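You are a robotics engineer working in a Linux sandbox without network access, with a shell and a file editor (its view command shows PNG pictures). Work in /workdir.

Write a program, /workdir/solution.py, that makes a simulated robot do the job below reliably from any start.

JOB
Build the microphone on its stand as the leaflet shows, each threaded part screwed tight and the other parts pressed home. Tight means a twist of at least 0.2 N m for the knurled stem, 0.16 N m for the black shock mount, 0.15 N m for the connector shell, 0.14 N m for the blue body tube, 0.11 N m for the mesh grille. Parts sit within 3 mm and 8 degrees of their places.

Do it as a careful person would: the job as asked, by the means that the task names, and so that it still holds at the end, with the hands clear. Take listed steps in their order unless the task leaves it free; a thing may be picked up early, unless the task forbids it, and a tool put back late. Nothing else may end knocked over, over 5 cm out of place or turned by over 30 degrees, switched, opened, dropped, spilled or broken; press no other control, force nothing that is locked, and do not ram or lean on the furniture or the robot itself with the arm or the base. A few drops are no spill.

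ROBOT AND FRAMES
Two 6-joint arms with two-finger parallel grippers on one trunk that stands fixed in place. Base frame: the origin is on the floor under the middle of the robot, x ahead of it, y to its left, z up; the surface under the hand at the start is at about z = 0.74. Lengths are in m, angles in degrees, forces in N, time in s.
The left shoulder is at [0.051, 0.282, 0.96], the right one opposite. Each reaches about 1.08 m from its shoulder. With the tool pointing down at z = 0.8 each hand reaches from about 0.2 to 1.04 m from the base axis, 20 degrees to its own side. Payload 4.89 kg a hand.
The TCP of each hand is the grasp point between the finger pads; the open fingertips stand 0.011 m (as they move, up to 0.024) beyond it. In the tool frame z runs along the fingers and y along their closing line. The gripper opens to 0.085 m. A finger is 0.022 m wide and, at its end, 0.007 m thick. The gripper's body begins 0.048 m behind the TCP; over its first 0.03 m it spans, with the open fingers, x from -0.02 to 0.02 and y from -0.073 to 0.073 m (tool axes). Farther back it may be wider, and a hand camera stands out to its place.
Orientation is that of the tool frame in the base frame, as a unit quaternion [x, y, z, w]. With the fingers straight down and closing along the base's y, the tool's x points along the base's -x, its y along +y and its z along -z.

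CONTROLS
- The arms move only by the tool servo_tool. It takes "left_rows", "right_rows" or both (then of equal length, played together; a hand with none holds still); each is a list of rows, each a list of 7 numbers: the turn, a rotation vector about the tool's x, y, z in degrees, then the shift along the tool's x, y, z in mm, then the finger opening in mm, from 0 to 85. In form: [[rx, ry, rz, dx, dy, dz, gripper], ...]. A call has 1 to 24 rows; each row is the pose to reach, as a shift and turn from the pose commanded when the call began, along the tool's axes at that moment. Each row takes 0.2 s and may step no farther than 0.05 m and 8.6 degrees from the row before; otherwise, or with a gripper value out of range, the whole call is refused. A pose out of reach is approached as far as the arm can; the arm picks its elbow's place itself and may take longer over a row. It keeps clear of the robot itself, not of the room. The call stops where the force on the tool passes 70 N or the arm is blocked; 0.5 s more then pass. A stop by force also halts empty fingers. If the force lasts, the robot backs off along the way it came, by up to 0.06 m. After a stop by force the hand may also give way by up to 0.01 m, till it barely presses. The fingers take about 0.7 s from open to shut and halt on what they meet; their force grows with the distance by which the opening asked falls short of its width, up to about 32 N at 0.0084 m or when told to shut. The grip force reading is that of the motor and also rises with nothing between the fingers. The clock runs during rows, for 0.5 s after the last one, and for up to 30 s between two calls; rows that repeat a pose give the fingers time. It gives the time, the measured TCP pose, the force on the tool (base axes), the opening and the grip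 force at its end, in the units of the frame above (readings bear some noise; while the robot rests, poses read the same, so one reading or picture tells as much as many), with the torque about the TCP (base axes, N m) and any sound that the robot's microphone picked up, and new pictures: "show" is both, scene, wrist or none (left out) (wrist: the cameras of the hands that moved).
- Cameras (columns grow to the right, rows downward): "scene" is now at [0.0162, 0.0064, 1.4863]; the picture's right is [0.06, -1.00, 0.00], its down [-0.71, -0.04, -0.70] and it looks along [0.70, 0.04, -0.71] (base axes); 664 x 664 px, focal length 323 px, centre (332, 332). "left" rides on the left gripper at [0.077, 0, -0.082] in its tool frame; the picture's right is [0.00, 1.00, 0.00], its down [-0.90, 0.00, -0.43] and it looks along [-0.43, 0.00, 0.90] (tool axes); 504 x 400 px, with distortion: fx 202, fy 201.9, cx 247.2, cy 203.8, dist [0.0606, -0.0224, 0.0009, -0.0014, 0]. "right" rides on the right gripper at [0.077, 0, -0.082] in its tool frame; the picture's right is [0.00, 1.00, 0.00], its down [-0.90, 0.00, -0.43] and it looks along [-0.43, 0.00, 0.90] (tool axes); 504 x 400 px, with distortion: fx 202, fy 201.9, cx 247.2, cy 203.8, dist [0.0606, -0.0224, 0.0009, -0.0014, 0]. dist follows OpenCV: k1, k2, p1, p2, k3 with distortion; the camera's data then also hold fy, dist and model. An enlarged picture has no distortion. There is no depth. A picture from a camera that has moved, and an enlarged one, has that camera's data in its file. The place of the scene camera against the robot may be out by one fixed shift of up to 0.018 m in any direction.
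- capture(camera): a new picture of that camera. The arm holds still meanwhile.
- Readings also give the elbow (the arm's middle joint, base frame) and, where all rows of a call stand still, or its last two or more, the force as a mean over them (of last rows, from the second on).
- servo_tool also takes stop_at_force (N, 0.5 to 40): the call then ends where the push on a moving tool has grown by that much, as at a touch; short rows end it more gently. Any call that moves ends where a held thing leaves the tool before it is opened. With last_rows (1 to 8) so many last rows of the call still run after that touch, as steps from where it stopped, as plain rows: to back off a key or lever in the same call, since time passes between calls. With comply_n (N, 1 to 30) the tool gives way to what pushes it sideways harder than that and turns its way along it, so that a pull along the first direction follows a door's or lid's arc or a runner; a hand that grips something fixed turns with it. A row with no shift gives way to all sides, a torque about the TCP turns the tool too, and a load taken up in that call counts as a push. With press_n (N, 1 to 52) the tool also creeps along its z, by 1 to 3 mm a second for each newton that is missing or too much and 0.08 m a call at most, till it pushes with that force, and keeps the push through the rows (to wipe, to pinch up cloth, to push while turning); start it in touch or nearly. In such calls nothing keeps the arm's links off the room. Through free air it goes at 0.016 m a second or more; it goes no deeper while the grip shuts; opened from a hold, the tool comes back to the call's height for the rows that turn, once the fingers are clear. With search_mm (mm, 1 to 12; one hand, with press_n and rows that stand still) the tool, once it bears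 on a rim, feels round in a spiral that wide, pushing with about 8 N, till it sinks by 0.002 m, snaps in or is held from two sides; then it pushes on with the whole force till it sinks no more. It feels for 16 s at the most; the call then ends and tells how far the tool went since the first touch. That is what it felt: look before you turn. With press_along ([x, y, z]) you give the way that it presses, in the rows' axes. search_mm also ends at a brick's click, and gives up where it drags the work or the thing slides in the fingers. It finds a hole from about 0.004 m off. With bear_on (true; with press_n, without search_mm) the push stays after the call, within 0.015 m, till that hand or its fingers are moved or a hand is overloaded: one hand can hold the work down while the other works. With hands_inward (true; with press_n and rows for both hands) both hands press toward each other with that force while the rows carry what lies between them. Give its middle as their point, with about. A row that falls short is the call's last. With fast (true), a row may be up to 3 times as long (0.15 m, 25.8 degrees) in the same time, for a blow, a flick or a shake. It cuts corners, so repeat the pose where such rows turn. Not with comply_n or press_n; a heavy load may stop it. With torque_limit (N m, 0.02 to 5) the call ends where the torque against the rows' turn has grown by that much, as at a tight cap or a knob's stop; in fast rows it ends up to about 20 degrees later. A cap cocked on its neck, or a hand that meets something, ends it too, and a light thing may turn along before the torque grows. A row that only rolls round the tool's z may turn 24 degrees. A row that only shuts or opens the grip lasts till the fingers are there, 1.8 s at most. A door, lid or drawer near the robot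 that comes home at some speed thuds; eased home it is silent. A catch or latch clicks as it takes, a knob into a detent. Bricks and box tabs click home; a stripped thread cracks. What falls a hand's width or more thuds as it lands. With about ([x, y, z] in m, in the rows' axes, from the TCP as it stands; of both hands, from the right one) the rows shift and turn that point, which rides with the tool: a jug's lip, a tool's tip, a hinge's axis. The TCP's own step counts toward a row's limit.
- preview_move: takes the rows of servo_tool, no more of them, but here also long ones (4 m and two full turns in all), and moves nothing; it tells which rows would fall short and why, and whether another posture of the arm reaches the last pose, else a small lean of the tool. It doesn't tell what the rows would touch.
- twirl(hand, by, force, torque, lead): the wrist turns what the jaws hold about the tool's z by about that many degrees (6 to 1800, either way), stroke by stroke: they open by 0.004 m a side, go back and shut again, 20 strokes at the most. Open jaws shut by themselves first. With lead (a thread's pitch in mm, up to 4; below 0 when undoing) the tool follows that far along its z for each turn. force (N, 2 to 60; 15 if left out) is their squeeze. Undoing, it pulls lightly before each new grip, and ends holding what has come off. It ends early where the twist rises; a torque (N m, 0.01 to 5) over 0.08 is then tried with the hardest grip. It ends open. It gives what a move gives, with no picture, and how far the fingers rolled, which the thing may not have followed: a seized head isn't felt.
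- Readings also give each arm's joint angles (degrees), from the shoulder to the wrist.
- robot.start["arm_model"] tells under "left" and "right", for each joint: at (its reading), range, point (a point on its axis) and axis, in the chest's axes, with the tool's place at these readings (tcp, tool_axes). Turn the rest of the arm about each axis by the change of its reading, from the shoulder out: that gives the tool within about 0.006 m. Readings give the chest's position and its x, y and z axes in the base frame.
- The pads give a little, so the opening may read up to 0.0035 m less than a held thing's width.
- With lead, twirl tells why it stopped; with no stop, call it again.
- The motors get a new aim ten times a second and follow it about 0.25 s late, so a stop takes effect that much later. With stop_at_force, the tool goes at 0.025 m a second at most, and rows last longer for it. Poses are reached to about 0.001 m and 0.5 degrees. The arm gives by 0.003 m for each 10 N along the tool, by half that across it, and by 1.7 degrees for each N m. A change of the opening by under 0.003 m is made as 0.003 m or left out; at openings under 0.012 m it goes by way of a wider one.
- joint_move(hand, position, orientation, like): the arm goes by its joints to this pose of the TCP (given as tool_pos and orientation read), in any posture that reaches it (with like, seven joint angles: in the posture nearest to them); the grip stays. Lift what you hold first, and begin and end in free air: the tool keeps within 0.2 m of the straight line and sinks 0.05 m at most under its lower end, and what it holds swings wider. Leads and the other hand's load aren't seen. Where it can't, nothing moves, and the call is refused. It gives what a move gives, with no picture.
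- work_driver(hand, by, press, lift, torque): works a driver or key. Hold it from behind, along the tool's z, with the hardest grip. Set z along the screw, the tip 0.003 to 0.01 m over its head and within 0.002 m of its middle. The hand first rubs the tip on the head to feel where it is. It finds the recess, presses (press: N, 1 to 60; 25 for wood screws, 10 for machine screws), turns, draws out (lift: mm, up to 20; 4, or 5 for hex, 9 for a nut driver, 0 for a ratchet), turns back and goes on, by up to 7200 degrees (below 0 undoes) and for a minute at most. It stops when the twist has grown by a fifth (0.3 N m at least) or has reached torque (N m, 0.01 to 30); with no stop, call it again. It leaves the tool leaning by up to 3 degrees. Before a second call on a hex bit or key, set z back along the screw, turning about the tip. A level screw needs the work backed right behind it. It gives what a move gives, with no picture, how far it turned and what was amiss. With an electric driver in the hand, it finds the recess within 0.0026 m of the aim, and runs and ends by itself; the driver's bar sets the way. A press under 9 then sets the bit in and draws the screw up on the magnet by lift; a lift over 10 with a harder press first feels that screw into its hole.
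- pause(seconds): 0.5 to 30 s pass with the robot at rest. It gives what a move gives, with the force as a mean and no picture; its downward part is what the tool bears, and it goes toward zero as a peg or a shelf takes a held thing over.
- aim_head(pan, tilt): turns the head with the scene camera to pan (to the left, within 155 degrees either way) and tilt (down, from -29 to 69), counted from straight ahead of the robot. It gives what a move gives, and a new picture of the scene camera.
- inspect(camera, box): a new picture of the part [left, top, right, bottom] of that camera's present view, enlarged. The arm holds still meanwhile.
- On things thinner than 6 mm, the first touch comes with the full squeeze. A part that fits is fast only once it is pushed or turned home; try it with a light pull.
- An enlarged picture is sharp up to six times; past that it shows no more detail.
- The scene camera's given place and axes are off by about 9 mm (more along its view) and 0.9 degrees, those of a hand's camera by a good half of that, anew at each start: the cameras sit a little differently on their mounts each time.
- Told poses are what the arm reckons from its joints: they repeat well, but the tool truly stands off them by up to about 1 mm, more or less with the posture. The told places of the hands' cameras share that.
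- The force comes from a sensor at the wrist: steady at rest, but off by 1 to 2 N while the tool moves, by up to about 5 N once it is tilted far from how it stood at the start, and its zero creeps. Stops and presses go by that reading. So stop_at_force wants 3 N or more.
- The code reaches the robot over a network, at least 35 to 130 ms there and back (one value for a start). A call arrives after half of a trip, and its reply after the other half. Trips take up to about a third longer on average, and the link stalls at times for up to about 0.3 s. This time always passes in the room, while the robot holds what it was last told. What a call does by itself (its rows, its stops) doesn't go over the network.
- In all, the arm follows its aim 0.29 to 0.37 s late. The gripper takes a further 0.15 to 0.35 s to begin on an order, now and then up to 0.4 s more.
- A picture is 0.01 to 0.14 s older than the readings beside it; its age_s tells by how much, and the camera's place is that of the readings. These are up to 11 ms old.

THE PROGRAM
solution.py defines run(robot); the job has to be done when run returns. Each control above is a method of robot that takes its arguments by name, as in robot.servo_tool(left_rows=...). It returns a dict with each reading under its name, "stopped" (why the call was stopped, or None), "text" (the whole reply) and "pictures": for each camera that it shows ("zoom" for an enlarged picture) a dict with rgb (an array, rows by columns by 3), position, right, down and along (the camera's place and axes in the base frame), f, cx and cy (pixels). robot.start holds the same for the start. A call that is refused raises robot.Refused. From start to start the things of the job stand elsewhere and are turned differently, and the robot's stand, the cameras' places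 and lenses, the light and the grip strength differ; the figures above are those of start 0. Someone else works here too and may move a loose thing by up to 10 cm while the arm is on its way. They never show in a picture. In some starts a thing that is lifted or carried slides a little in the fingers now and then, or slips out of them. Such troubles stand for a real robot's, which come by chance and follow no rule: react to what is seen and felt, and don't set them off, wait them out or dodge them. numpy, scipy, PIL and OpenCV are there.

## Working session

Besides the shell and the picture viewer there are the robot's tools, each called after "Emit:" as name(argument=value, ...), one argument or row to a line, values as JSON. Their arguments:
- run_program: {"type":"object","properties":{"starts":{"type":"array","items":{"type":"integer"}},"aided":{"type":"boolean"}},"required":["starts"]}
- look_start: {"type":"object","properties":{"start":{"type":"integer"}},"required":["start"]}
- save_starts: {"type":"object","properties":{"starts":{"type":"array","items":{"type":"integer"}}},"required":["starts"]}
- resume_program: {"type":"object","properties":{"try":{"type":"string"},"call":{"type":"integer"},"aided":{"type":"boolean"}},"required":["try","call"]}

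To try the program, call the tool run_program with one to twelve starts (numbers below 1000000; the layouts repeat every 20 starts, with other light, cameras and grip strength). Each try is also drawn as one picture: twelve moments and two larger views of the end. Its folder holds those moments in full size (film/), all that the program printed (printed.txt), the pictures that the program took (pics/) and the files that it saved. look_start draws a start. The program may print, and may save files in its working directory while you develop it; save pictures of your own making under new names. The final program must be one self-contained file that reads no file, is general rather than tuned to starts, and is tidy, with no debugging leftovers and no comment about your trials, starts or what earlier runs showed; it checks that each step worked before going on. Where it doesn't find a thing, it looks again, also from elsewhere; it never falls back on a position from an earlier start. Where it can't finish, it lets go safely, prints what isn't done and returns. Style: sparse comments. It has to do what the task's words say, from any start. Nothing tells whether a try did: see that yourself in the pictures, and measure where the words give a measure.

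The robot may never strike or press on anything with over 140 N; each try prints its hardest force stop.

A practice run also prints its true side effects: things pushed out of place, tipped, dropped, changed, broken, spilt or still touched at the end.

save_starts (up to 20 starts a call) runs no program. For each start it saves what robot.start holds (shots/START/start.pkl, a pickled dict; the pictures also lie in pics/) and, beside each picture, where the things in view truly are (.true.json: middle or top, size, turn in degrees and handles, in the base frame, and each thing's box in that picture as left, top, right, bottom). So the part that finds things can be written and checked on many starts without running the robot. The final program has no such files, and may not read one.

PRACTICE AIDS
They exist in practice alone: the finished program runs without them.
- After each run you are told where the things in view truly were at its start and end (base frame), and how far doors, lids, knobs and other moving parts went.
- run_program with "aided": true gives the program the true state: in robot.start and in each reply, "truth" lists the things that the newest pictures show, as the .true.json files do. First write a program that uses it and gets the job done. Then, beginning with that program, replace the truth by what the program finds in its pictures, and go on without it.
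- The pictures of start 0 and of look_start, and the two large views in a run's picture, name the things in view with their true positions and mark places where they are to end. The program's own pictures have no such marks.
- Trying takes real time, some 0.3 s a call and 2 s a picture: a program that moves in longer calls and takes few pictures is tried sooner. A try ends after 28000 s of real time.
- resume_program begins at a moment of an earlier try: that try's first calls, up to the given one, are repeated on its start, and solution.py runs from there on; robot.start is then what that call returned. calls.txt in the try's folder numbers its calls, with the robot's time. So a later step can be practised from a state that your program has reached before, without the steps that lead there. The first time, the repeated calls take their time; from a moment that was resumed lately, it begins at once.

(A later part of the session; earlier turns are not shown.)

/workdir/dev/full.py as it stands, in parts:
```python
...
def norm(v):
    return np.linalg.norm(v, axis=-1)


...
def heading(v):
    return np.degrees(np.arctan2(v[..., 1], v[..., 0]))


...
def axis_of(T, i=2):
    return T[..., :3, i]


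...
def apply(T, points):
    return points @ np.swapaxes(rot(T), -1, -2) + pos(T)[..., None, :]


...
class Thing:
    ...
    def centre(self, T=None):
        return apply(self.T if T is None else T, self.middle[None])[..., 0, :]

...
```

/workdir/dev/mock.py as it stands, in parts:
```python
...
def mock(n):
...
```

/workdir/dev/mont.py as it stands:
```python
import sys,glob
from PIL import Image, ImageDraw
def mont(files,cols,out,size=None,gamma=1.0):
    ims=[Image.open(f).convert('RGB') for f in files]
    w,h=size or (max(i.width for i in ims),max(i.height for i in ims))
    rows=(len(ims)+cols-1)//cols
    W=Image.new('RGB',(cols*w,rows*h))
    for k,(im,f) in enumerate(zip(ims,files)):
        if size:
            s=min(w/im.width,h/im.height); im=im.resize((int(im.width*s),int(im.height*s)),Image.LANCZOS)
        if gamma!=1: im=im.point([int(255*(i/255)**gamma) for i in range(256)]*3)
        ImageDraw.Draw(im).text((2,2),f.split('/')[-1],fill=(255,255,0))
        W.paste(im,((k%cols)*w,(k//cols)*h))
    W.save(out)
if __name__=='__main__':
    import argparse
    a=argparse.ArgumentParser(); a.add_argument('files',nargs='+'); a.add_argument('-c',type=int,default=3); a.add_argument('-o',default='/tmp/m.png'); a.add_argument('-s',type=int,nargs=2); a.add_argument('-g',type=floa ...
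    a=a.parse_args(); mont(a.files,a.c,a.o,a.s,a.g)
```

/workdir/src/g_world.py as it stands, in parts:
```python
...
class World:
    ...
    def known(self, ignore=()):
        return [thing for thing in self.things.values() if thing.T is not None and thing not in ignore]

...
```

View /tmp/m1.png

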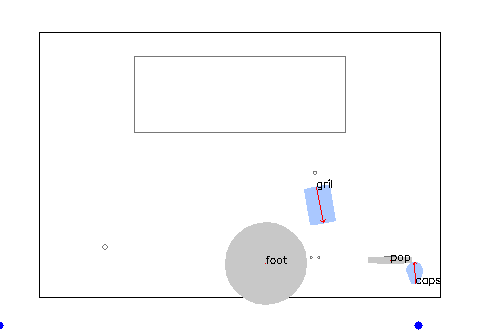

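```bash
cd /workdir; python dev/mont.py shots/17/pics/*scene.png shots/17/pics/*right.png -c 2 -s 600 600 -o /tmp/m.png; cd dev; python - <<'EOF'
from mock import *
for n in range(20):
    W,T=mock(n); B=inv(W.bench.T); p=W.things['pop screen']
    print(n,pos(W.bench.T)[:2],'%.0f'%heading(axis_of(W.bench.T,0)),'pop',pos(p.T)[:2],'foot',(pos(B@W.stack.T)[:2]/MM).astype(int),[(t.name[:4],(apply(B,t.centre()[None])[0,:2]/MM).astype(int).tolist()) for t in W.known((p,)) if norm((t.centre()-pos(p.T))[:2])<.1])
EOF
```

```text
0 [0.718 0.035] -91 pop [ 0.523 -0.262] foot [ 24 -92] [('tube', [245, -252]), ('caps', [339, -242])]
1 [ 0.625 -0.018] -92 pop [ 0.425 -0.311] foot [ -15 -111] [('circ', [342, -239]), ('caps', [263, -104]), ('gril', [336, -121])]
2 [0.638 0.009] -94 pop [ 0.428 -0.277] foot [  16 -151] [('tube', [396, -189])]
3 [0.702 0.049] -90 pop [ 0.512 -0.251] foot [ -21 -191] [('tube', [283, -105]), ('caps', [219, -247])]
4 [ 0.857 -0.022] -89 pop [ 0.672 -0.325] foot [  0 -75] [('circ', [318, -256])]
5 [0.568 0.028] -92 pop [ 0.368 -0.265] foot [  0 -75] [('deck', [214, -239]), ('gril', [294, -250])]
6 [ 0.61  -0.112] -91 pop [ 0.415 -0.409] foot [  0 -75] [('tube', [256, -242]), ('deck', [335, -101])]
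7 [ 0.528 -0.068] -87 pop [ 0.354 -0.378] foot [  47 -138] [('caps', [331, -148])]
8 [ 0.528 -0.162] -87 pop [ 0.354 -0.472] foot [  -9 -133] [('deck', [211, -204])]
9 [0.698 0.04 ] -90 pop [ 0.508 -0.26 ] foot [  0 -74] [('deck', [314, -241]), ('caps', [374, -224]), ('gril', [225, -128])]
10 [ 0.657 -0.013] -89 pop [ 0.472 -0.316] foot [  -1 -162] [('deck', [360, -140])]
11 [ 0.548 -0.16 ] -90 pop [ 0.358 -0.46 ] foot [-24 -57] []
12 [ 0.704 -0.047] -90 pop [ 0.514 -0.347] foot [  0 -74] [('tube', [223, -243])]
13 [0.666 0.036] -90 pop [ 0.476 -0.264] foot [-12 -52] []
14 [ 0.676 -0.107] -90 pop [ 0.486 -0.407] foot [  12 -187] [('gril', [222, -245])]
15 [0.557 0.04 ] -89 pop [ 0.372 -0.263] foot [  0 -75] [('caps', [310, -251]), ('gril', [315, -115])]
16 [ 0.573 -0.048] -92 pop [ 0.373 -0.341] foot [ -24 -169] [('tube', [232, -140]), ('deck', [280, -247])]
17 [ 0.558 -0.063] -90 pop [ 0.368 -0.363] foot [  51 -197] [('tube', [258, -243]), ('caps', [349, -216]), ('gril', [253, -124])]
18 [ 0.659 -0.002] -90 pop [ 0.469 -0.302] foot [  0 -75] [('circ', [347, -234])]
19 [ 0.648 -0.01 ] -90 pop [ 0.458 -0.31 ] foot [-80 -41] [('tube', [350, -129]), ('circ', [392, -200])]
```

View /tmp/m.png

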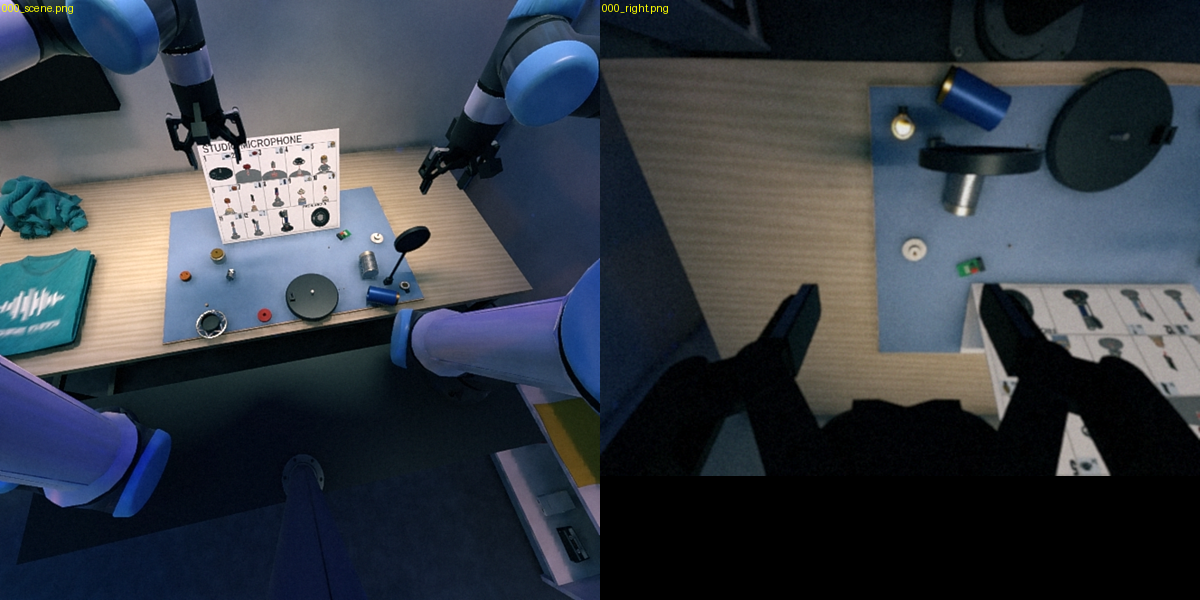

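```bash
cd /workdir; wc -l src/*.py dev/*.py; cat src/a_geom.py src/b_arm.py
```

```text
   122 src/a_geom.py
   122 src/b_arm.py
   124 src/c_shapes.py
    83 src/d_parts.py
   322 src/e_vision.py
   238 src/f_hand.py
   318 src/g_world.py
   171 src/h_plan.py
   378 src/i_job.py
    50 dev/ba.py
    66 dev/base.py
    35 dev/collect.py
    42 dev/dims.py
    57 dev/dry.py
     4 dev/ed.py
   165 dev/exp.py
  1894 dev/full.py
    50 dev/mock.py
    18 dev/mont.py
    29 dev/t_all.py
    11 dev/t_bench.py
    21 dev/t_close.py
    25 dev/t_close2.py
    20 dev/t_crop.py
    40 dev/t_dbg.py
    13 dev/t_ends.py
    43 dev/t_feat.py
    28 dev/t_find.py
    22 dev/t_lr.py
    32 dev/t_parts.py
    17 dev/tiles.py
    30 dev/vt.py
    11 dev/why.py
   111 dev/wrap.py
  4712 total
"""Builds the studio microphone on its stand, step by step as its leaflet shows."""
from collections import namedtuple
from functools import cached_property

import cv2
import numpy as np
from scipy import ndimage
from scipy.spatial.transform import Rotation

MM = 0.001
EX, EY, EZ = np.eye(3)
DOWN = np.diag([-1.0, 1.0, -1.0])


class Trouble(Exception):
    """A step went wrong and may be tried again."""


# ---------------------------------------------------------------- geometry

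def unit(v):
    v = np.asarray(v, float)
    return v / np.maximum(np.linalg.norm(v, axis=-1, keepdims=True), 1e-12)


def norm(v):
    return np.linalg.norm(v, axis=-1)


def turn(axis, degrees):
    return Rotation.from_rotvec(np.multiply.outer(np.radians(degrees), axis)).as_matrix()


def rotvec(R):
    return Rotation.from_matrix(R).as_rotvec(degrees=True)


def wrap(degrees, period=360.0):
    return (degrees + period / 2) % period - period / 2


def heading(v):
    return np.degrees(np.arctan2(v[..., 1], v[..., 0]))


def angle_between(a, b):
    return np.degrees(np.arccos(np.clip(np.sum(unit(a) * unit(b), axis=-1), -1, 1)))


def pose(p=(0, 0, 0), R=np.eye(3)):
    p, R = np.asarray(p, float), np.asarray(R, float)
    T = np.zeros(np.broadcast_shapes(p.shape[:-1], R.shape[:-2]) + (4, 4))
    T[..., :3, :3], T[..., :3, 3], T[..., 3, 3] = R, p, 1
    return T


def pos(T):
    return T[..., :3, 3]


def rot(T):
    return T[..., :3, :3]


def axis_of(T, i=2):
    return T[..., :3, i]


def inv(T):
    Rt = np.swapaxes(rot(T), -1, -2)
    return pose(-(Rt @ pos(T)[..., None])[..., 0], Rt)


def apply(T, points):
    return points @ np.swapaxes(rot(T), -1, -2) + pos(T)[..., None, :]


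def shifted(T, by):
    return pose(pos(T) + by, rot(T))


def twist(x):
    """The pose for a shift x[:3] and a rotation vector x[3:], in radians."""
    return pose(x[:3], Rotation.from_rotvec(x[3:]).as_matrix())


def swing(a, b):
    """The least rotation that takes direction a to direction b."""
    n = np.cross(a, b)
    if norm(n) < 1e-9:
        n = np.cross(a, EX if abs(unit(a)[0]) < 0.9 else EY)
    return turn(unit(n), angle_between(a, b))


def between(A, B, n):
    """n poses on the straight way from A to B, the last one being B."""
    s = np.arange(1, n + 1)[:, None] / n
    w = np.radians(rotvec(rot(A).T @ rot(B)))
    return pose(pos(A) + s * (pos(B) - pos(A)), rot(A) @ Rotation.from_rotvec(s * w).as_matrix())


def gap(A, B):
    """Distance and angle between poses."""
    trace = np.sum(rot(A) * rot(B), axis=(-1, -2))
    return norm(pos(A) - pos(B)), np.degrees(np.arccos(np.clip((trace - 1) / 2, -1, 1)))


class Solid:
    """An obstacle: a box (three half sizes) or a cylinder along its z (radius, half height)."""

    def __init__(self, T, half):
        self.T, self.half = T, np.asarray(half, float)

    def distance(self, points):
        q = np.abs((points - pos(self.T)) @ rot(self.T))
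        if len(self.half) == 2:
            q = np.stack([np.hypot(q[..., 0], q[..., 1]), q[..., 2]], axis=-1)
        q = q - self.half
        return norm(np.maximum(q, 0)) + np.minimum(q.max(axis=-1), 0)

    def at(self, T):
        return Solid(T @ self.T, self.half)
# ---------------------------------------------------------------- the robot's body

CAMERA = pose([0.077, 0, -0.082], turn(EY, -25.45) @ turn(EZ, 90))
WIDEST = 0.085
PARKED = np.array([0.38, 0.4, 1.33])
HAND_OUTLINE = np.array([(0, 0, 0, 30), (0, 40, -5, 28), (0, -40, -5, 28), (0, 45, -60, 42), (0, -45, -60, 42),
                         (0, 0, -105, 62), (0, 0, -170, 48), (82, 0, -101, 28)]) * MM


def fingertip(opening):
    """How far the fingertips stand beyond the TCP."""
    return np.sqrt(0.057 ** 2 - (opening / 2 - 0.0058) ** 2) - 0.0327


def ball_row(a, b, radius, count):
    return [(*(np.array(a) + s * np.subtract(b, a)), radius) for s in np.linspace(0, 1, count)]


def finger_corners(opening):
    return np.array([(x, side * (opening / 2 + y), fingertip(opening))
                     for x in (-11 * MM, 11 * MM) for y in (0, 7.5 * MM) for side in (-1, 1)])


def finger_pieces(opening):
    half, tip = opening / 2 / MM, fingertip(opening) / MM
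    return [Box("black", (26, 18, 70), (0, side * (half + 8), tip - 34)) for side in (-1, 1)]


def finger_balls(opening):
    half, tip, balls = opening / 2 / MM, fingertip(opening) / MM, []
    for side in (-1, 1):
        for x in (-7.5, 0, 7.5):
            balls += ball_row((x, side * (half + 3.7), tip - 3.7), (x, side * (half + 3.7), tip - 34), 3.7, 6)
        for x in (-3.5, 3.5):
            balls += ball_row((x, side * (half + 9), tip - 11), (x, side * (half + 9), tip - 34), 5, 4)
    return np.array(balls) * MM


def hand_balls(opening):
    half, tip, balls = opening / 2 / MM, fingertip(opening) / MM, []
    for side in (-1, 1):
        for x in (-7, 7):
            balls += ball_row((x, side * (half + 8), tip - 45), (x, side * (half + 22), tip - 51), 10, 2)
            balls += ball_row((x, side * (half + 22), tip - 51), (x, side * 61, -80), 11, 4)[1:]
        for x in (-10, 10):
            balls += ball_row((x, side * (half + 7), tip - 48), (x, side * 14, -78), 10, 4)
        balls += ball_row((0, side * 12, -68), (0, side * 22, -88), 22, 2)
    balls += ball_row((0, 0, -128), (0, 0, -190), 43, 4)
    balls += [(82, 0, -101, 26), (55, 0, -113, 14), (-42, 0, -97, 22), (-42, 0, -112, 22)]
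    return np.array(balls) * MM


class Chain:
    """Kinematics of one arm with its elbow up; the right arm is the mirror image of the left."""

    def __init__(self, model, chest):
        point, axis = np.array(model["point"]), np.array(model["axis"])
        self.mirror = np.array([1, np.sign(point[0, 1]), 1])
        self.base = (point[0] + chest) * self.mirror
        self.limits = np.delete(np.array(model["range"]), 2, axis=0)
        across = axis[1]
        flat = lambda v: norm(v - across * (v @ across))
        self.upper, self.fore = flat(point[3] - point[1]), flat(point[4] - point[3])
        self.offset = abs((point[5] - point[0]) @ across)
        self.link = abs((point[6] - point[5]) @ axis[5])
        self.tool = abs((np.array(model["tcp"]) - point[5]) @ axis[6])

    def inverse(self, T):
        """Joint angles for poses, and how far they stay from limits and singularities, in degrees."""
        x, z = axis_of(T, 0) * self.mirror, axis_of(T) * self.mirror
        w = pos(T) * self.mirror - self.tool * z - self.base
        r = np.maximum(norm(w[..., :2]), self.offset + 1e-6)
        pan = np.arctan2(w[..., 1], w[..., 0]) + np.arcsin(self.offset / r)
        e, n = self._plane(pan)
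        dip = np.arctan2(-np.sum(z * e, -1), -z[..., 2])
        link = e * np.cos(dip)[..., None] - EZ * np.sin(dip)[..., None]
        w = w - self.link * link
        out, up = np.sum(w * e, -1), w[..., 2]
        bend = (out ** 2 + up ** 2 - self.upper ** 2 - self.fore ** 2) / (2 * self.upper * self.fore)
        elbow = np.arccos(np.clip(bend, -1, 1))
        lift = np.arctan2(out, up) - np.arctan2(self.fore * np.sin(elbow), self.upper + self.fore * np.cos(elbow))
        q = np.degrees(np.stack([
            -pan, lift, elbow, lift + elbow - dip, np.arccos(np.clip(-np.sum(z * n, -1), -1, 1)),
            np.arctan2(np.sum(x * np.cross(z, link), -1), -np.sum(x * link, -1))], axis=-1))
        slack = np.minimum(q - self.limits[:, 0], self.limits[:, 1] - q).min(axis=-1)
        for room in (q[..., 2] - 12, 157.5 - q[..., 2], q[..., 4] - 10, 145 - q[..., 4], (r - 0.2) * 500):
            slack = np.minimum(slack, room)
        return q, slack

    @staticmethod
    def _plane(pan):
        c, s, o = np.cos(pan), np.sin(pan), np.zeros_like(pan)
        return np.stack([c, s, o], -1), np.stack([-s, c, o], -1)

    def _joints(self, q):
        a = np.radians(q)[..., None]
        e, n = self._plane(-a[..., 0, 0])
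        lift, fore = a[..., 1, :], a[..., 1, :] + a[..., 2, :]
        dip = fore - a[..., 3, :]
        elbow = self.base + self.upper * (e * np.sin(lift) + EZ * np.cos(lift))
        wrist = elbow + self.fore * (e * np.sin(fore) + EZ * np.cos(fore))
        link = e * np.cos(dip) - EZ * np.sin(dip)
        z = -(e * np.sin(dip) + EZ * np.cos(dip)) * np.sin(a[..., 4, :]) - n * np.cos(a[..., 4, :])
        x = -link * np.cos(a[..., 5, :]) + np.cross(z, link) * np.sin(a[..., 5, :])
        return n, elbow, wrist, link, z, x

    def forward(self, q):
        n, _, wrist, link, z, x = self._joints(q)
        p = wrist - self.offset * n + self.link * link + self.tool * z
        x, z = x * self.mirror, z * self.mirror
        return pose(p * self.mirror, np.stack([x, np.cross(z, x), z], axis=-1))

    def balls(self, q):
        """Centres and radii of balls that cover the arm's links."""
        n, elbow, wrist, link, z, _ = self._joints(q)
        corner = wrist - self.offset * n
        head = corner + self.link * link
        rods = [(self.base - 0.138 * n, elbow - 0.138 * n, 0.07, 7), (elbow - 0.16 * n, elbow, 0.07, 3),
                (elbow, wrist, 0.052, 11), (wrist + 0.025 * n, corner, 0.054, 5),
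                (corner - 0.025 * link, head, 0.052, 4), (head - 0.025 * z, head + 0.04 * z, 0.052, 3)]
        centres = [a + s * (b - a) for a, b, _, count in rods for s in np.linspace(0, 1, count)]
        return np.stack(centres, axis=-2) * self.mirror, np.repeat([r[2] for r in rods], [r[3] for r in rods])
```

```bash
cd /workdir; cat src/c_shapes.py src/d_parts.py
```

```text
# ---------------------------------------------------------------- what things look like

class Lathe:
    """A turned piece, given by the diameters and heights of its profile in mm."""

    def __init__(self, colour, *profile, T=np.eye(4)):
        self.colour, self.T = colour, T
        self.r, self.z = (np.array(profile, float) * [0.5 * MM, MM]).T
        self.flat = np.diff(self.z) == 0
        self.slope = np.diff(self.r) / np.where(self.flat, 1, np.diff(self.z))
        self.middle = np.array([0, 0, (self.z.min() + self.z.max()) / 2])
        self.reach = np.hypot(self.r.max(), np.ptp(self.z) / 2)

    def hit(self, eye, rays):
        """The multiple of each ray at which it first meets the piece."""
        r0, r1, z0, z1, k = self.r[:-1], self.r[1:], self.z[:-1], self.z[1:], self.slope
        dz, dd, de = rays[:, 2:], np.sum(rays[:, :2] ** 2, 1, keepdims=True), rays[:, :2] @ eye[:2, None]
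        a, b = r0 + k * (eye[2] - z0), k * dz
        A, B, C = dd - b * b, de - a * b, eye[:2] @ eye[:2] - a * a
        with np.errstate(all="ignore"):
            t = (z0 - eye[2]) / dz
            rho = np.sqrt(eye[:2] @ eye[:2] + 2 * t * de + t * t * dd)
            best = np.where(self.flat & (t > 0) & ((rho - r0) * (rho - r1) <= 0), t, np.inf)
            for sign in (-1, 1):
                t = (-B + sign * np.sqrt(B * B - A * C)) / A
                z = eye[2] + t * dz
                best = np.where(~self.flat & (t > 0) & (t < best) & ((z - z0) * (z - z1) <= 0), t, best)
        return best.min(axis=1)

    def edges(self, eye, spacing):
        """Points on the rims and the outline, with the direction of the edge at each."""
        out = []
        for r, z in sorted(set(zip(self.r, self.z))):
            n = max(8, int(2 * np.pi * r / spacing))
            ring = turn(EZ, np.arange(n) * 360 / n)
            if r > 0:
                out.append(np.hstack([ring[:, :, 0] * r + EZ * z, ring[:, :, 1]]))
        for i in np.flatnonzero(~self.flat):
            c = (self.r[i] + self.slope[i] * (eye[2] - self.z[i])) / max(norm(eye[:2]), 1e-9)
            for sign in (-1, 1) if abs(c) < 1 else ():
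                way = turn(EZ, heading(eye) + sign * np.degrees(np.arccos(c)))[:, 0]
                out.append(segment(*(way * self.r[j] + EZ * self.z[j] for j in (i, i + 1)), spacing))
        return np.vstack(out)

    def solids(self):
        rims = [(self.r[i:i + 2].max(), *self.z[i:i + 2]) for i in np.flatnonzero(np.diff(self.z) > 0)]
        return [Solid(pose([0, 0, (low + high) / 2]), [r, (high - low) / 2])
                for r, low, high in rims or [(self.r.max(), self.z[0] - MM, self.z[0] + MM)]]

    def hull(self):
        ring = turn(EZ, np.arange(0, 360, 15))[:, :, 0]
        return (ring[:, None] * self.r[:, None] + EZ * self.z[:, None]).reshape(-1, 3)


class Box:
    """A block, given by its size and its middle in mm."""

    def __init__(self, colour, size, middle=(0, 0, 0), T=np.eye(4)):
        self.colour, self.T = colour, T
        self.half, self.middle = np.array(size) * MM / 2, np.array(middle) * MM
        self.reach = norm(self.half)

    def hit(self, eye, rays):
        with np.errstate(all="ignore"):
            a, b = ((self.middle + sign * self.half - eye) / rays for sign in (-1, 1))
        near, far = np.minimum(a, b).max(axis=1), np.maximum(a, b).min(axis=1)
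        return np.where((near <= far) & (near > 0), near, np.inf)

    def edges(self, eye, spacing):
        corners = self.hull()
        return np.vstack([segment(corners[i], corners[i | bit], spacing)
                          for i in range(8) for bit in (1, 2, 4) if not i & bit])

    def solids(self):
        return [Solid(pose(self.middle), self.half)]

    def hull(self):
        return self.middle + self.half * [(x, y, z) for x in (-1, 1) for y in (-1, 1) for z in (-1, 1)]


class Line:
    """An upright line on a cylinder, given by its diameter, bearing and ends in mm."""

    def __init__(self, diameter, bearing, *heights):
        self.ends = [turn(EZ, bearing) @ [diameter / 2 * MM, 0, z * MM] for z in heights]

    def edges(self, eye, spacing):
        return segment(*self.ends, spacing)


def segment(a, b, spacing):
    n = int(norm(b - a) / spacing + 0.3)
    s = (np.arange(n)[:, None] + 0.5) / max(n, 1)
    return np.hstack([a + s * (b - a), np.tile(unit(b - a), (n, 1))])


def rod(colour, diameter, bottom, top, x=0, y=0):
    return Lathe(colour, (0, bottom), (diameter, bottom), (diameter, top), (0, top), T=pose([x * MM, y * MM, 0]))


def facing(z):
    """The frame of a disc that stands on edge at a height in mm, with its faces along y."""
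    return pose([0, 0, z * MM], turn(EX, -90))


def slotted(colour, size, slot, middle):
    """Four walls round an upright slot."""
    (a, b, h), (c, d), (x, y, z) = size, slot, middle
    return ([Box(colour, (a, (b - d) / 2, h), (x, y + s * (b + d) / 4, z)) for s in (-1, 1)]
            + [Box(colour, ((a - c) / 2, d, h), (x + s * (a + c) / 4, y, z)) for s in (-1, 1)])


def first_hit(placed, eye, rays):
    """For rays from an eye, the multiple at which each first meets one of the placed pieces, and which."""
    best, which = np.full(len(rays), np.inf), np.full(len(rays), -1)
    ways = unit(rays)
    for i, (piece, T) in enumerate(placed):
        to = pos(T) + rot(T) @ piece.middle - eye
        near = np.flatnonzero(to @ to - (ways @ to) ** 2 < piece.reach ** 2)
        if len(near):
            t = piece.hit((eye - pos(T)) @ rot(T), rays[near] @ rot(T))
            which[near[t < best[near]]] = i
            best[near] = np.minimum(best[near], t)
    return best, which
# ---------------------------------------------------------------- the things of the job

TABLE = 0.74
BOARD = TABLE + 0.012
BOARD_HALF = np.array([0.4, 0.265])
HOLDER = np.array([300, -190])
SOCKET = 62
LEAFLET = pose([0, 0.141, 0.134], turn(EX, -30))

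# Heights of the part's bottom over the board in mm: when home, when set on loosely, and when it misses and
# meets the rim. Then the grasp from above: closing line, width and fingertip height in mm. Then the push that
# gets it to enter and the one that gets it home (N), or the twist that makes it tight (N m).
Joint = namedtuple("Joint", "name seat rest rim line width tips nudge push twist keyed", defaults=(0, 0, 0, False))
JOINTS = [
    Joint("damper", 21, 21, 41, None, 42, 1.8, nudge=8, push=14),
    Joint("stem", 30.5, 33.5, 41, None, 26, 7, twist=0.27),
    Joint("mount", 58.7, 61.7, 68, None, 55, 21, twist=0.34),
    Joint("shell", 74, 77, 89, None, 48, 16, twist=0.5),
    Joint("transformer", 109.3, 117, 117, None, 34, 3, nudge=20, push=26, keyed=True),
    Joint("circuit board", 125.7, 133, 133, EY, 2, 35, nudge=20, push=26, keyed=True),
    Joint("tube", 102, 105, 108.5, None, 47.8, 58, twist=0.32),
    Joint("deck", 183, 184.5, 188.5, None, 22, 9.8, push=26),
    Joint("capsule", 203, 211, 211, EY, 9, 18, nudge=13, push=20, keyed=True),
    Joint("grille", 182, 185, 190.5, None, 50.3, 45, twist=0.25),
    Joint("pop screen", 23, 24.5, 37, EY, 11.6, 228, push=20, keyed=True),
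]

# Mean and spread of red over blue, green over both, and brightness, as logarithms against the board's mat.
COLOURS = {
    "mat": ((0, 0, -0.05), (0.14, 0.05, 0.3)), "shade": ((-0.25, 0.06, -0.55), (0.16, 0.05, 0.3)),
    "wood": ((0.7, 0.02, 0), (0.2, 0.05, 0.35)),
    "black": ((-0.08, 0.08, -1.5), (0.22, 0.12, 0.5)), "dark": ((0, 0.14, -1.0), (0.22, 0.07, 0.45)),
    "steel": ((0.1, 0.05, -0.5), (0.33, 0.07, 0.45)), "cream": ((0.45, 0, 0.3), (0.22, 0.06, 0.4)),
    "gold": ((1.25, 0.29, -0.8), (0.45, 0.11, 0.5)), "copper": ((1.55, 0.06, -0.6), (0.5, 0.08, 0.45)),
    "red": ((1.5, -0.5, -0.7), (0.4, 0.12, 0.5)), "green": ((-0.1, 0.7, -0.7), (0.3, 0.22, 0.4)),
    "blue": ((-1.1, 0.06, -0.9), (0.3, 0.12, 0.35)),
}

PIECES = {
    "bench": [Box("mat", (794, 524, 1), (0, 0, -0.5)), Box("cream", (421, 3, 297), T=LEAFLET),
              Box("black", (24, 14, 15), (*HOLDER, 7.5)), rod("wood", 9, 0, 11, -270, -164),
              rod("wood", 6, 0, 10, 150, -15), rod("wood", 4, 0, 10, 142, -185), rod("wood", 4, 0, 10, 158, -185)],
    "foot": [Lathe("dark", (0, 0), (164, 0), (164, 15), (154, 21), (0, 21)), rod("steel", 8.7, 21, 41),
             *slotted("dark", (24, 16, 15.2), (15, 6.6), (0, -SOCKET, 28.6))],
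    "damper": [Lathe("red", (11.2, 0), (42, 0), (42, 9.2), (11.2, 9.2), (11.2, 0))],
    "stem": [Lathe("steel", (0, 12), (10.5, 12), (10.5, 0), (26, 0), (26, 27), (24.2, 28), (0, 28)),
             rod("steel", 9.3, 28, 38)],
    "mount": [Lathe("black", (0, 12), (55, 12), (55, 30.4), (49.5, 30.4), (49.5, 14.4), (0, 14.4)),
              Lathe("steel", (79, 10.5), (90.5, 10.5)), rod("black", 24, 0, 12)],
    "shell": [Lathe("steel", (0, 0), (48, 0), (48, 26.7), (45.7, 27.9), (0, 27.9)),
              Lathe("gold", (40.2, 27.9), (38.2, 35), (6, 35), (6, 42.8), (0, 42.8))],
    "transformer": [rod("copper", 34, 0, 15.4), *(rod("gold", 4, 15.4, 24.5, x) for x in (-8, 8))],
    "circuit board": [Box("dark", (28, 11, 10), (0, 0, 5)), Box("green", (30, 2, 39), (0, 0, 29.5)),
                      *(Box("red", (8.5, 3.5, 11), (7 * s, 2.75 * s, 20)) for s in (-1, 1)),
                      *(Box("dark", (9, 1.5, 8), (-6 * s, 1.75 * s, 20)) for s in (-1, 1))],
    "tube": [Lathe("blue", (41, 79), (41, 0), (47.8, 0), (47.8, 79), (43.7, 79)),
             Lathe("gold", (43.7, 79), (43.7, 86.8), (41, 86.8), (41, 79))],
    "deck": [Lathe("cream", (0, 0), (40.3, 0), (40.3, 6), (44, 6), (44, 8.2), (22, 8.2), (22, 19.2), (0, 19.2)),
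             rod("gold", 5.8, 19.2, 27)],
    "capsule": [rod("black", 14, 0, 11), Lathe("gold", (0, -4.5), (32, -4.5), (32, 4.5), (0, 4.5), T=facing(26)),
                *(Lathe("cream", (21.5, y), (26.5, y), T=facing(26)) for y in (-4.8, 4.8))],
    "grille": [Lathe("steel", (0, 70), (46, 70), (46, 0), (50.5, 0), (50.5, 13.6), (50.2, 71.5), (0, 71.5))],
    "pop screen": [Box("steel", (14, 5, 14), (0, 0, 7)), Box("black", (21, 12, 14), (0, 0, 21)), rod("black", 9.5, 28, 162),
                   Lathe("black", (76, -5.8), (87.5, -5.8), (87.5, 5.8), (76, 5.8), (76, -5.8), T=facing(204)),
                   Lathe("black", (0, 0), (76, 0), T=facing(204))],
}

# Lines that help to tell a part, but are too dense to measure by.
MARKS = {"grille": [Lathe("steel", (50.4, z)) for z in np.arange(17, 70, 6.8)],
         "stem": [Line(26.2, angle, 2, 26) for angle in range(0, 360, 24)]}

# Parts that mirror their surroundings show less plainly than others, by so much.
FAINT = {"stem": 0.2, "grille": 0.1}

# For parts that look much the same end for end: the height of the body's middle, and edges of the upper end alone.
ENDS = {"stem": (14, [rod("steel", 9.5, 30, 38)]), "grille": (35.75, [Lathe("steel", (50.4, z)) for z in range(60, 70)])}

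# The angles from upright at which a part can rest, the likeliest first; the plainest parts come first.
STANCES = {
    "foot": (0,), "pop screen": (90,), "damper": (0, 90), "tube": (90, 0, 180), "transformer": (0, 90, 149),
    "deck": (0, 134), "shell": (0, 90, 151), "circuit board": (92, 76, 0), "capsule": (95, 0), "mount": (0, 180),
    "grille": (90, 0, 180), "stem": (90, 0),
}
```

```bash
cd /workdir; cat src/f_hand.py
```

```text
# ---------------------------------------------------------------- moving a hand

SKIN = 3 * MM


class Hand:
    """One arm: its readings, the pose last commanded, what it holds, and moves that keep clear of the room."""

    def __init__(self, robot, name, world):
        self.robot, self.name, self.world, self.reply = robot, name, world, robot.start
        self.chain = Chain(robot.start["arm_model"][name], np.array(robot.start["chest position"]))
        self.home = pose(PARKED * self.chain.mirror, DOWN)
        centres, radii = self.chain.balls(self.chain.inverse(self.home)[0])
        self.parked = np.column_stack([np.vstack([centres, apply(self.home, HAND_OUTLINE[:, :3])]),
                                       np.append(radii, HAND_OUTLINE[:, 3])])
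        self.eye = Eye()
        self.aim, self.opening = self.pose, min(self.width, WIDEST)
        self.held = self.hold = self.imprint = self.down = self.other = None
        self.shunned = np.zeros((0, 4, 4))

    def read(self, key):
        return np.array(self.reply[f"{self.name}_{key}"])

    @property
    def pose(self):
        return pose(self.read("tool_pos"), Rotation.from_quat(self.read("orientation")).as_matrix())

    @property
    def width(self):
        return float(self.read("width"))

    @property
    def load(self):
        if self.held is None:
            return np.zeros((0, 4))
        return np.column_stack([apply(self.hold, self.held.balls[:, :3]), self.held.balls[:, 3]])

    def clearance(self, T, opening=None, ignore=(), margin=12 * MM):
        """For each pose the least distance to anything; below zero where it can't be taken."""
        opening = self.opening if opening is None else opening
        q, slack = self.chain.inverse(T)
        room = np.minimum(slack * 0.01, self.world.height(apply(T, finger_corners(opening)), 0.7 * MM).min(axis=-1))
        solids, arm = self.world.solids(ignore), self.other.parked
        for balls, share in ((hand_balls(opening), 0.25), (None, 1), (np.vstack([finger_balls(opening), self.load]), 0)):
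            ok = np.flatnonzero(room > -0.02)
            if len(ok):
                centres, radii = self.chain.balls(q[ok]) if balls is None else (apply(T[ok], balls[:, :3]), balls[:, 3])
                room[ok] = np.minimum(room[ok], self._room(centres, radii + share * margin, solids, arm))
        return room

    def _room(self, centres, radii, solids, arm):
        room = self.world.height(centres, radii).min(axis=-1)
        low, high = centres.min(axis=1) - radii.max(), centres.max(axis=1) + radii.max()

        def near(point, reach):
            return np.flatnonzero(norm(np.maximum(0, np.maximum(low - point, point - high))) < reach + 0.02)

        for solid in solids:
            if len(k := near(pos(solid.T), norm(solid.half))):
                room[k] = np.minimum(room[k], (solid.distance(centres[k]) - radii - SKIN).min(axis=-1))
        for ball in arm:
            if len(k := near(ball[:3], ball[3] + 0.01)):
                room[k] = np.minimum(room[k], (norm(centres[k] - ball[:3]) - radii - ball[3] - 0.01).min(axis=-1))
        return np.minimum(room, 0.02)

    def effort(self, T):
        """How far the joints have to turn to reach each pose, in half turns."""
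        return np.abs(self.chain.inverse(T)[0] - self.chain.inverse(self.aim)[0]).max(axis=-1) / 180

    def distrust(self, T):
        """How often something has gone wrong near each pose."""
        distance, angle = gap(T[:, None], self.shunned)
        return np.sum(np.exp(-(distance / 0.04) ** 2 - (angle / 25) ** 2), axis=-1)

    def fail(self, why):
        self.shunned = np.concatenate([self.shunned, self.aim[None]])
        self.aim = self.pose
        raise Trouble(why)

    def _arc(self, A, B):
        qa, qb = self.chain.inverse(A)[0], self.chain.inverse(B)[0]
        n = int(max(np.abs(qb - qa).max() / 2.5, gap(A, B)[0] / 0.01)) + 1
        path = self.chain.forward(qa + (qb - qa) * np.arange(1, n + 1)[:, None] / n)
        path[-1] = B
        return path

    @staticmethod
    def _line(A, B):
        distance, angle = gap(A, B)
        return between(A, B, int(max(distance / 0.01, angle / 2.5)) + 1)

    def _roll(self, A, B):
        """The straight way with the last joint turning the way round that keeps it off its limits."""
        arc = self._arc(A, B)
        return pose(pos(between(A, B, len(arc))), rot(arc))

    def _routes(self, A, B):
        yield [self._roll(A, B)]
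        top = max(pos(A)[2], pos(B)[2])
        for rise in (0.0, 0.03, 0.06, 0.1, 0.15, 0.22, 0.3):
            for back_a, back_b in ((0, 0), (0.06, 0), (0, 0.06), (0.12, 0.12)):
                a, b = A @ pose([0, 0, -back_a]), B @ pose([0, 0, -back_b])
                a2, b2 = (shifted(T, EZ * max(0, top + rise - pos(T)[2])) for T in (a, b))
                yield [self._line(A, a), self._line(a, a2), self._roll(a2, b2), self._line(b2, b), self._line(b, B)]
        rng = np.random.default_rng(0)
        for _ in range(200):
            a, b = (shifted(T, rng.normal(0, 0.05, 3) + EZ * rng.uniform(0.02, 0.25)) for T in (A, B))
            via = pose((pos(a) + pos(b)) / 2 + rng.normal(0, 0.08, 3) + EZ * 0.1, turn(EZ, rng.uniform(-90, 90)) @ DOWN)
            yield [self._line(A, a), self._arc(a, via), self._arc(via, b), self._line(b, B)]

    def route(self, B):
        """The legs of a free way to B, or None."""
        ends = np.stack([self.aim, B])
        rooms = self.clearance(ends)
        for legs in self._routes(*ends) if rooms[1] > -0.012 else ():
            path = np.concatenate(legs)
            wanted = np.full(len(path), 0.014)
            for T, room in zip(ends, rooms):
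                distance, angle = gap(path, T)
                wanted = np.minimum(wanted, room - 1.5 * MM + 0.1 * (distance + angle * MM))
            jumps = np.abs(np.diff(self.chain.inverse(np.concatenate([ends[:1], path]))[0], axis=0))
            if jumps.max() < 25 and all(np.all(self.clearance(path[k]) >= wanted[k])
                                        for k in (slice(None, None, 5), slice(None))):
                return legs
        return None

    def park(self):
        if gap(self.aim, self.home)[0] > 0.01:
            self.travel(self.home)

    def travel(self, T, opening=None):
        """Goes to a pose by a free way. Only one hand at a time leaves its parking place."""
        self.other.park()
        self.opening = self.opening if opening is None else opening
        legs = self.route(T)
        if legs is None:
            raise Trouble(f"the {self.name} hand has no free way")
        stride = 3 if self.held else 4
        self.follow([P for leg in legs for P in leg[::-1][::stride][::-1]])

    def line(self, T, step=0.02):
        self.follow(between(self.aim, T, int(gap(self.aim, T)[0] / step) + 1))

    def follow(self, path):
        """Plays poses in free air, cut into steps that the controller accepts."""
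        steps, last = [], self.aim
        for T in path:
            distance, angle = gap(last, T)
            if distance > 1e-5 or angle > 0.01:
                steps += list(between(last, T, int(max(distance / 0.045, angle / 8.2)) + 1))
            last = T
        for i in range(0, len(steps), 20):
            if self.servo(steps[i:i + 20]):
                self.fail(f"the {self.name} hand was stopped: {self.reply['stopped']}")
            distance, angle = gap(self.pose, self.aim)
            if distance > 0.01 or angle > 5:
                self.fail(f"the {self.name} hand fell short")

    def servo(self, poses, **options):
        """One call of the controller; tells whether it was stopped."""
        local = inv(self.aim) @ np.array(poses)
        rows = np.column_stack([rotvec(rot(local)), pos(local) / MM, np.full(len(local), self.opening / MM)])
        try:
            self.reply = self.robot.servo_tool(**{f"{self.name}_rows": rows.tolist()}, **options)
        except self.robot.Refused as refusal:
            self.fail(f"a move of the {self.name} hand was refused: {refusal}")
        stopped = self.reply["stopped"]
        self.aim = self.pose if stopped or "press_n" in options else poses[-1]
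        if self.held and stopped and "left the tool" in stopped:
            name, self.held.hint, self.held = self.held.name, pos(self.aim), None
            self.fail(f"the {name} slipped out of the fingers")
        return bool(stopped)

    def twirl(self, degrees, lead):
        """Turns what is between the fingers until it resists; returns the angle turned and whether it resisted."""
        self.reply = self.robot.twirl(hand=self.name, by=degrees, force=10, torque=0.08, lead=lead)
        self.aim, self.opening, stopped = self.pose, min(self.width, WIDEST), self.reply["stopped"]
        if stopped and "twist" not in stopped:
            self.fail(f"the {self.name} hand could not turn the part: {stopped}")
        return abs(self.reply["fingers rolled"]), bool(stopped)

    def rest(self, seconds=0.5):
        self.reply = self.robot.pause(seconds=seconds)

    def settle(self, T):
        """Goes straight to a pose in free air, and takes out the drift between command and reading."""
        self.line(T, 0.01)
        self.rest()
        error = pos(self.pose) - pos(T)
        self.aim = pose(pos(T) + error * (0.5 if norm(error) < MM else 1), rot(self.pose))
        self.servo([T])

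    def touch(self, way, step, force=4.0):
        """Shifts by a vector until the tool meets something, and tells whether it did."""
        start, count = self.aim, int(norm(way) / step) + 1
        path = between(start, shifted(start, way), count)
        for i in range(0, count, 24):
            if self.servo(path[i:i + 24], stop_at_force=force):
                if "commanded pose now lies on the row" in self.reply["stopped"]:
                    self.aim = shifted(start, unit(way) * ((pos(self.pose) - pos(start)) @ unit(way)))
                return True
        return False

    def feel(self, T, step, force=5.0):
        """Goes straight to a pose, and tells whether something in the way stopped it twice at one place."""
        last = None
        for _ in range(4):
            if not self.touch(pos(T) - pos(self.aim), step, force):
                return False
            if last is not None and norm(pos(self.pose) - last) < 1.5 * MM:
                break
            last, step = pos(self.pose), min(step, MM)
        return True

    def press(self, force, rows=7):
        """Pushes straight down, and tells whether something was heard to snap in."""
        self.servo([self.aim] * rows, press_n=force, press_along=(-EZ @ rot(self.aim)).tolist())
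        return self.heard("snap")

    def heard(self, sound):
        return any(line.startswith("heard") and sound in line for line in self.reply["text"].splitlines())

    def grip(self, opening):
        self.opening = float(np.clip(opening, 0, WIDEST))
        self.servo([self.aim])

    def picture(self, point, radius):
        """An enlarged view of a ball round a point."""
        self.rest()
        tool, lens = self.pose, self.robot.start["pictures"][self.name]
        x, y, z = apply(inv(tool @ CAMERA @ self.eye.fix), point[None])[0]
        r2 = (x * x + y * y) / z ** 2
        middle = np.array([x, y]) / z * (1 + lens["dist"][0] * r2 + lens["dist"][1] * r2 ** 2) * lens["f"]
        size = np.array(lens["rgb"].shape[1::-1])
        half = np.clip(lens["f"] * radius / z * (1 + r2 / 2) / size[1], 1 / 12, 1 / 2) * size
        middle = np.clip(middle + [lens["cx"], lens["cy"]], half, size - half)
        reply = self.robot.inspect(camera=self.name, box=np.r_[middle - half, middle + half].astype(int).tolist())
        return View(reply["pictures"]["zoom"], self.eye, [(piece, tool) for piece in finger_pieces(self.width)])
```

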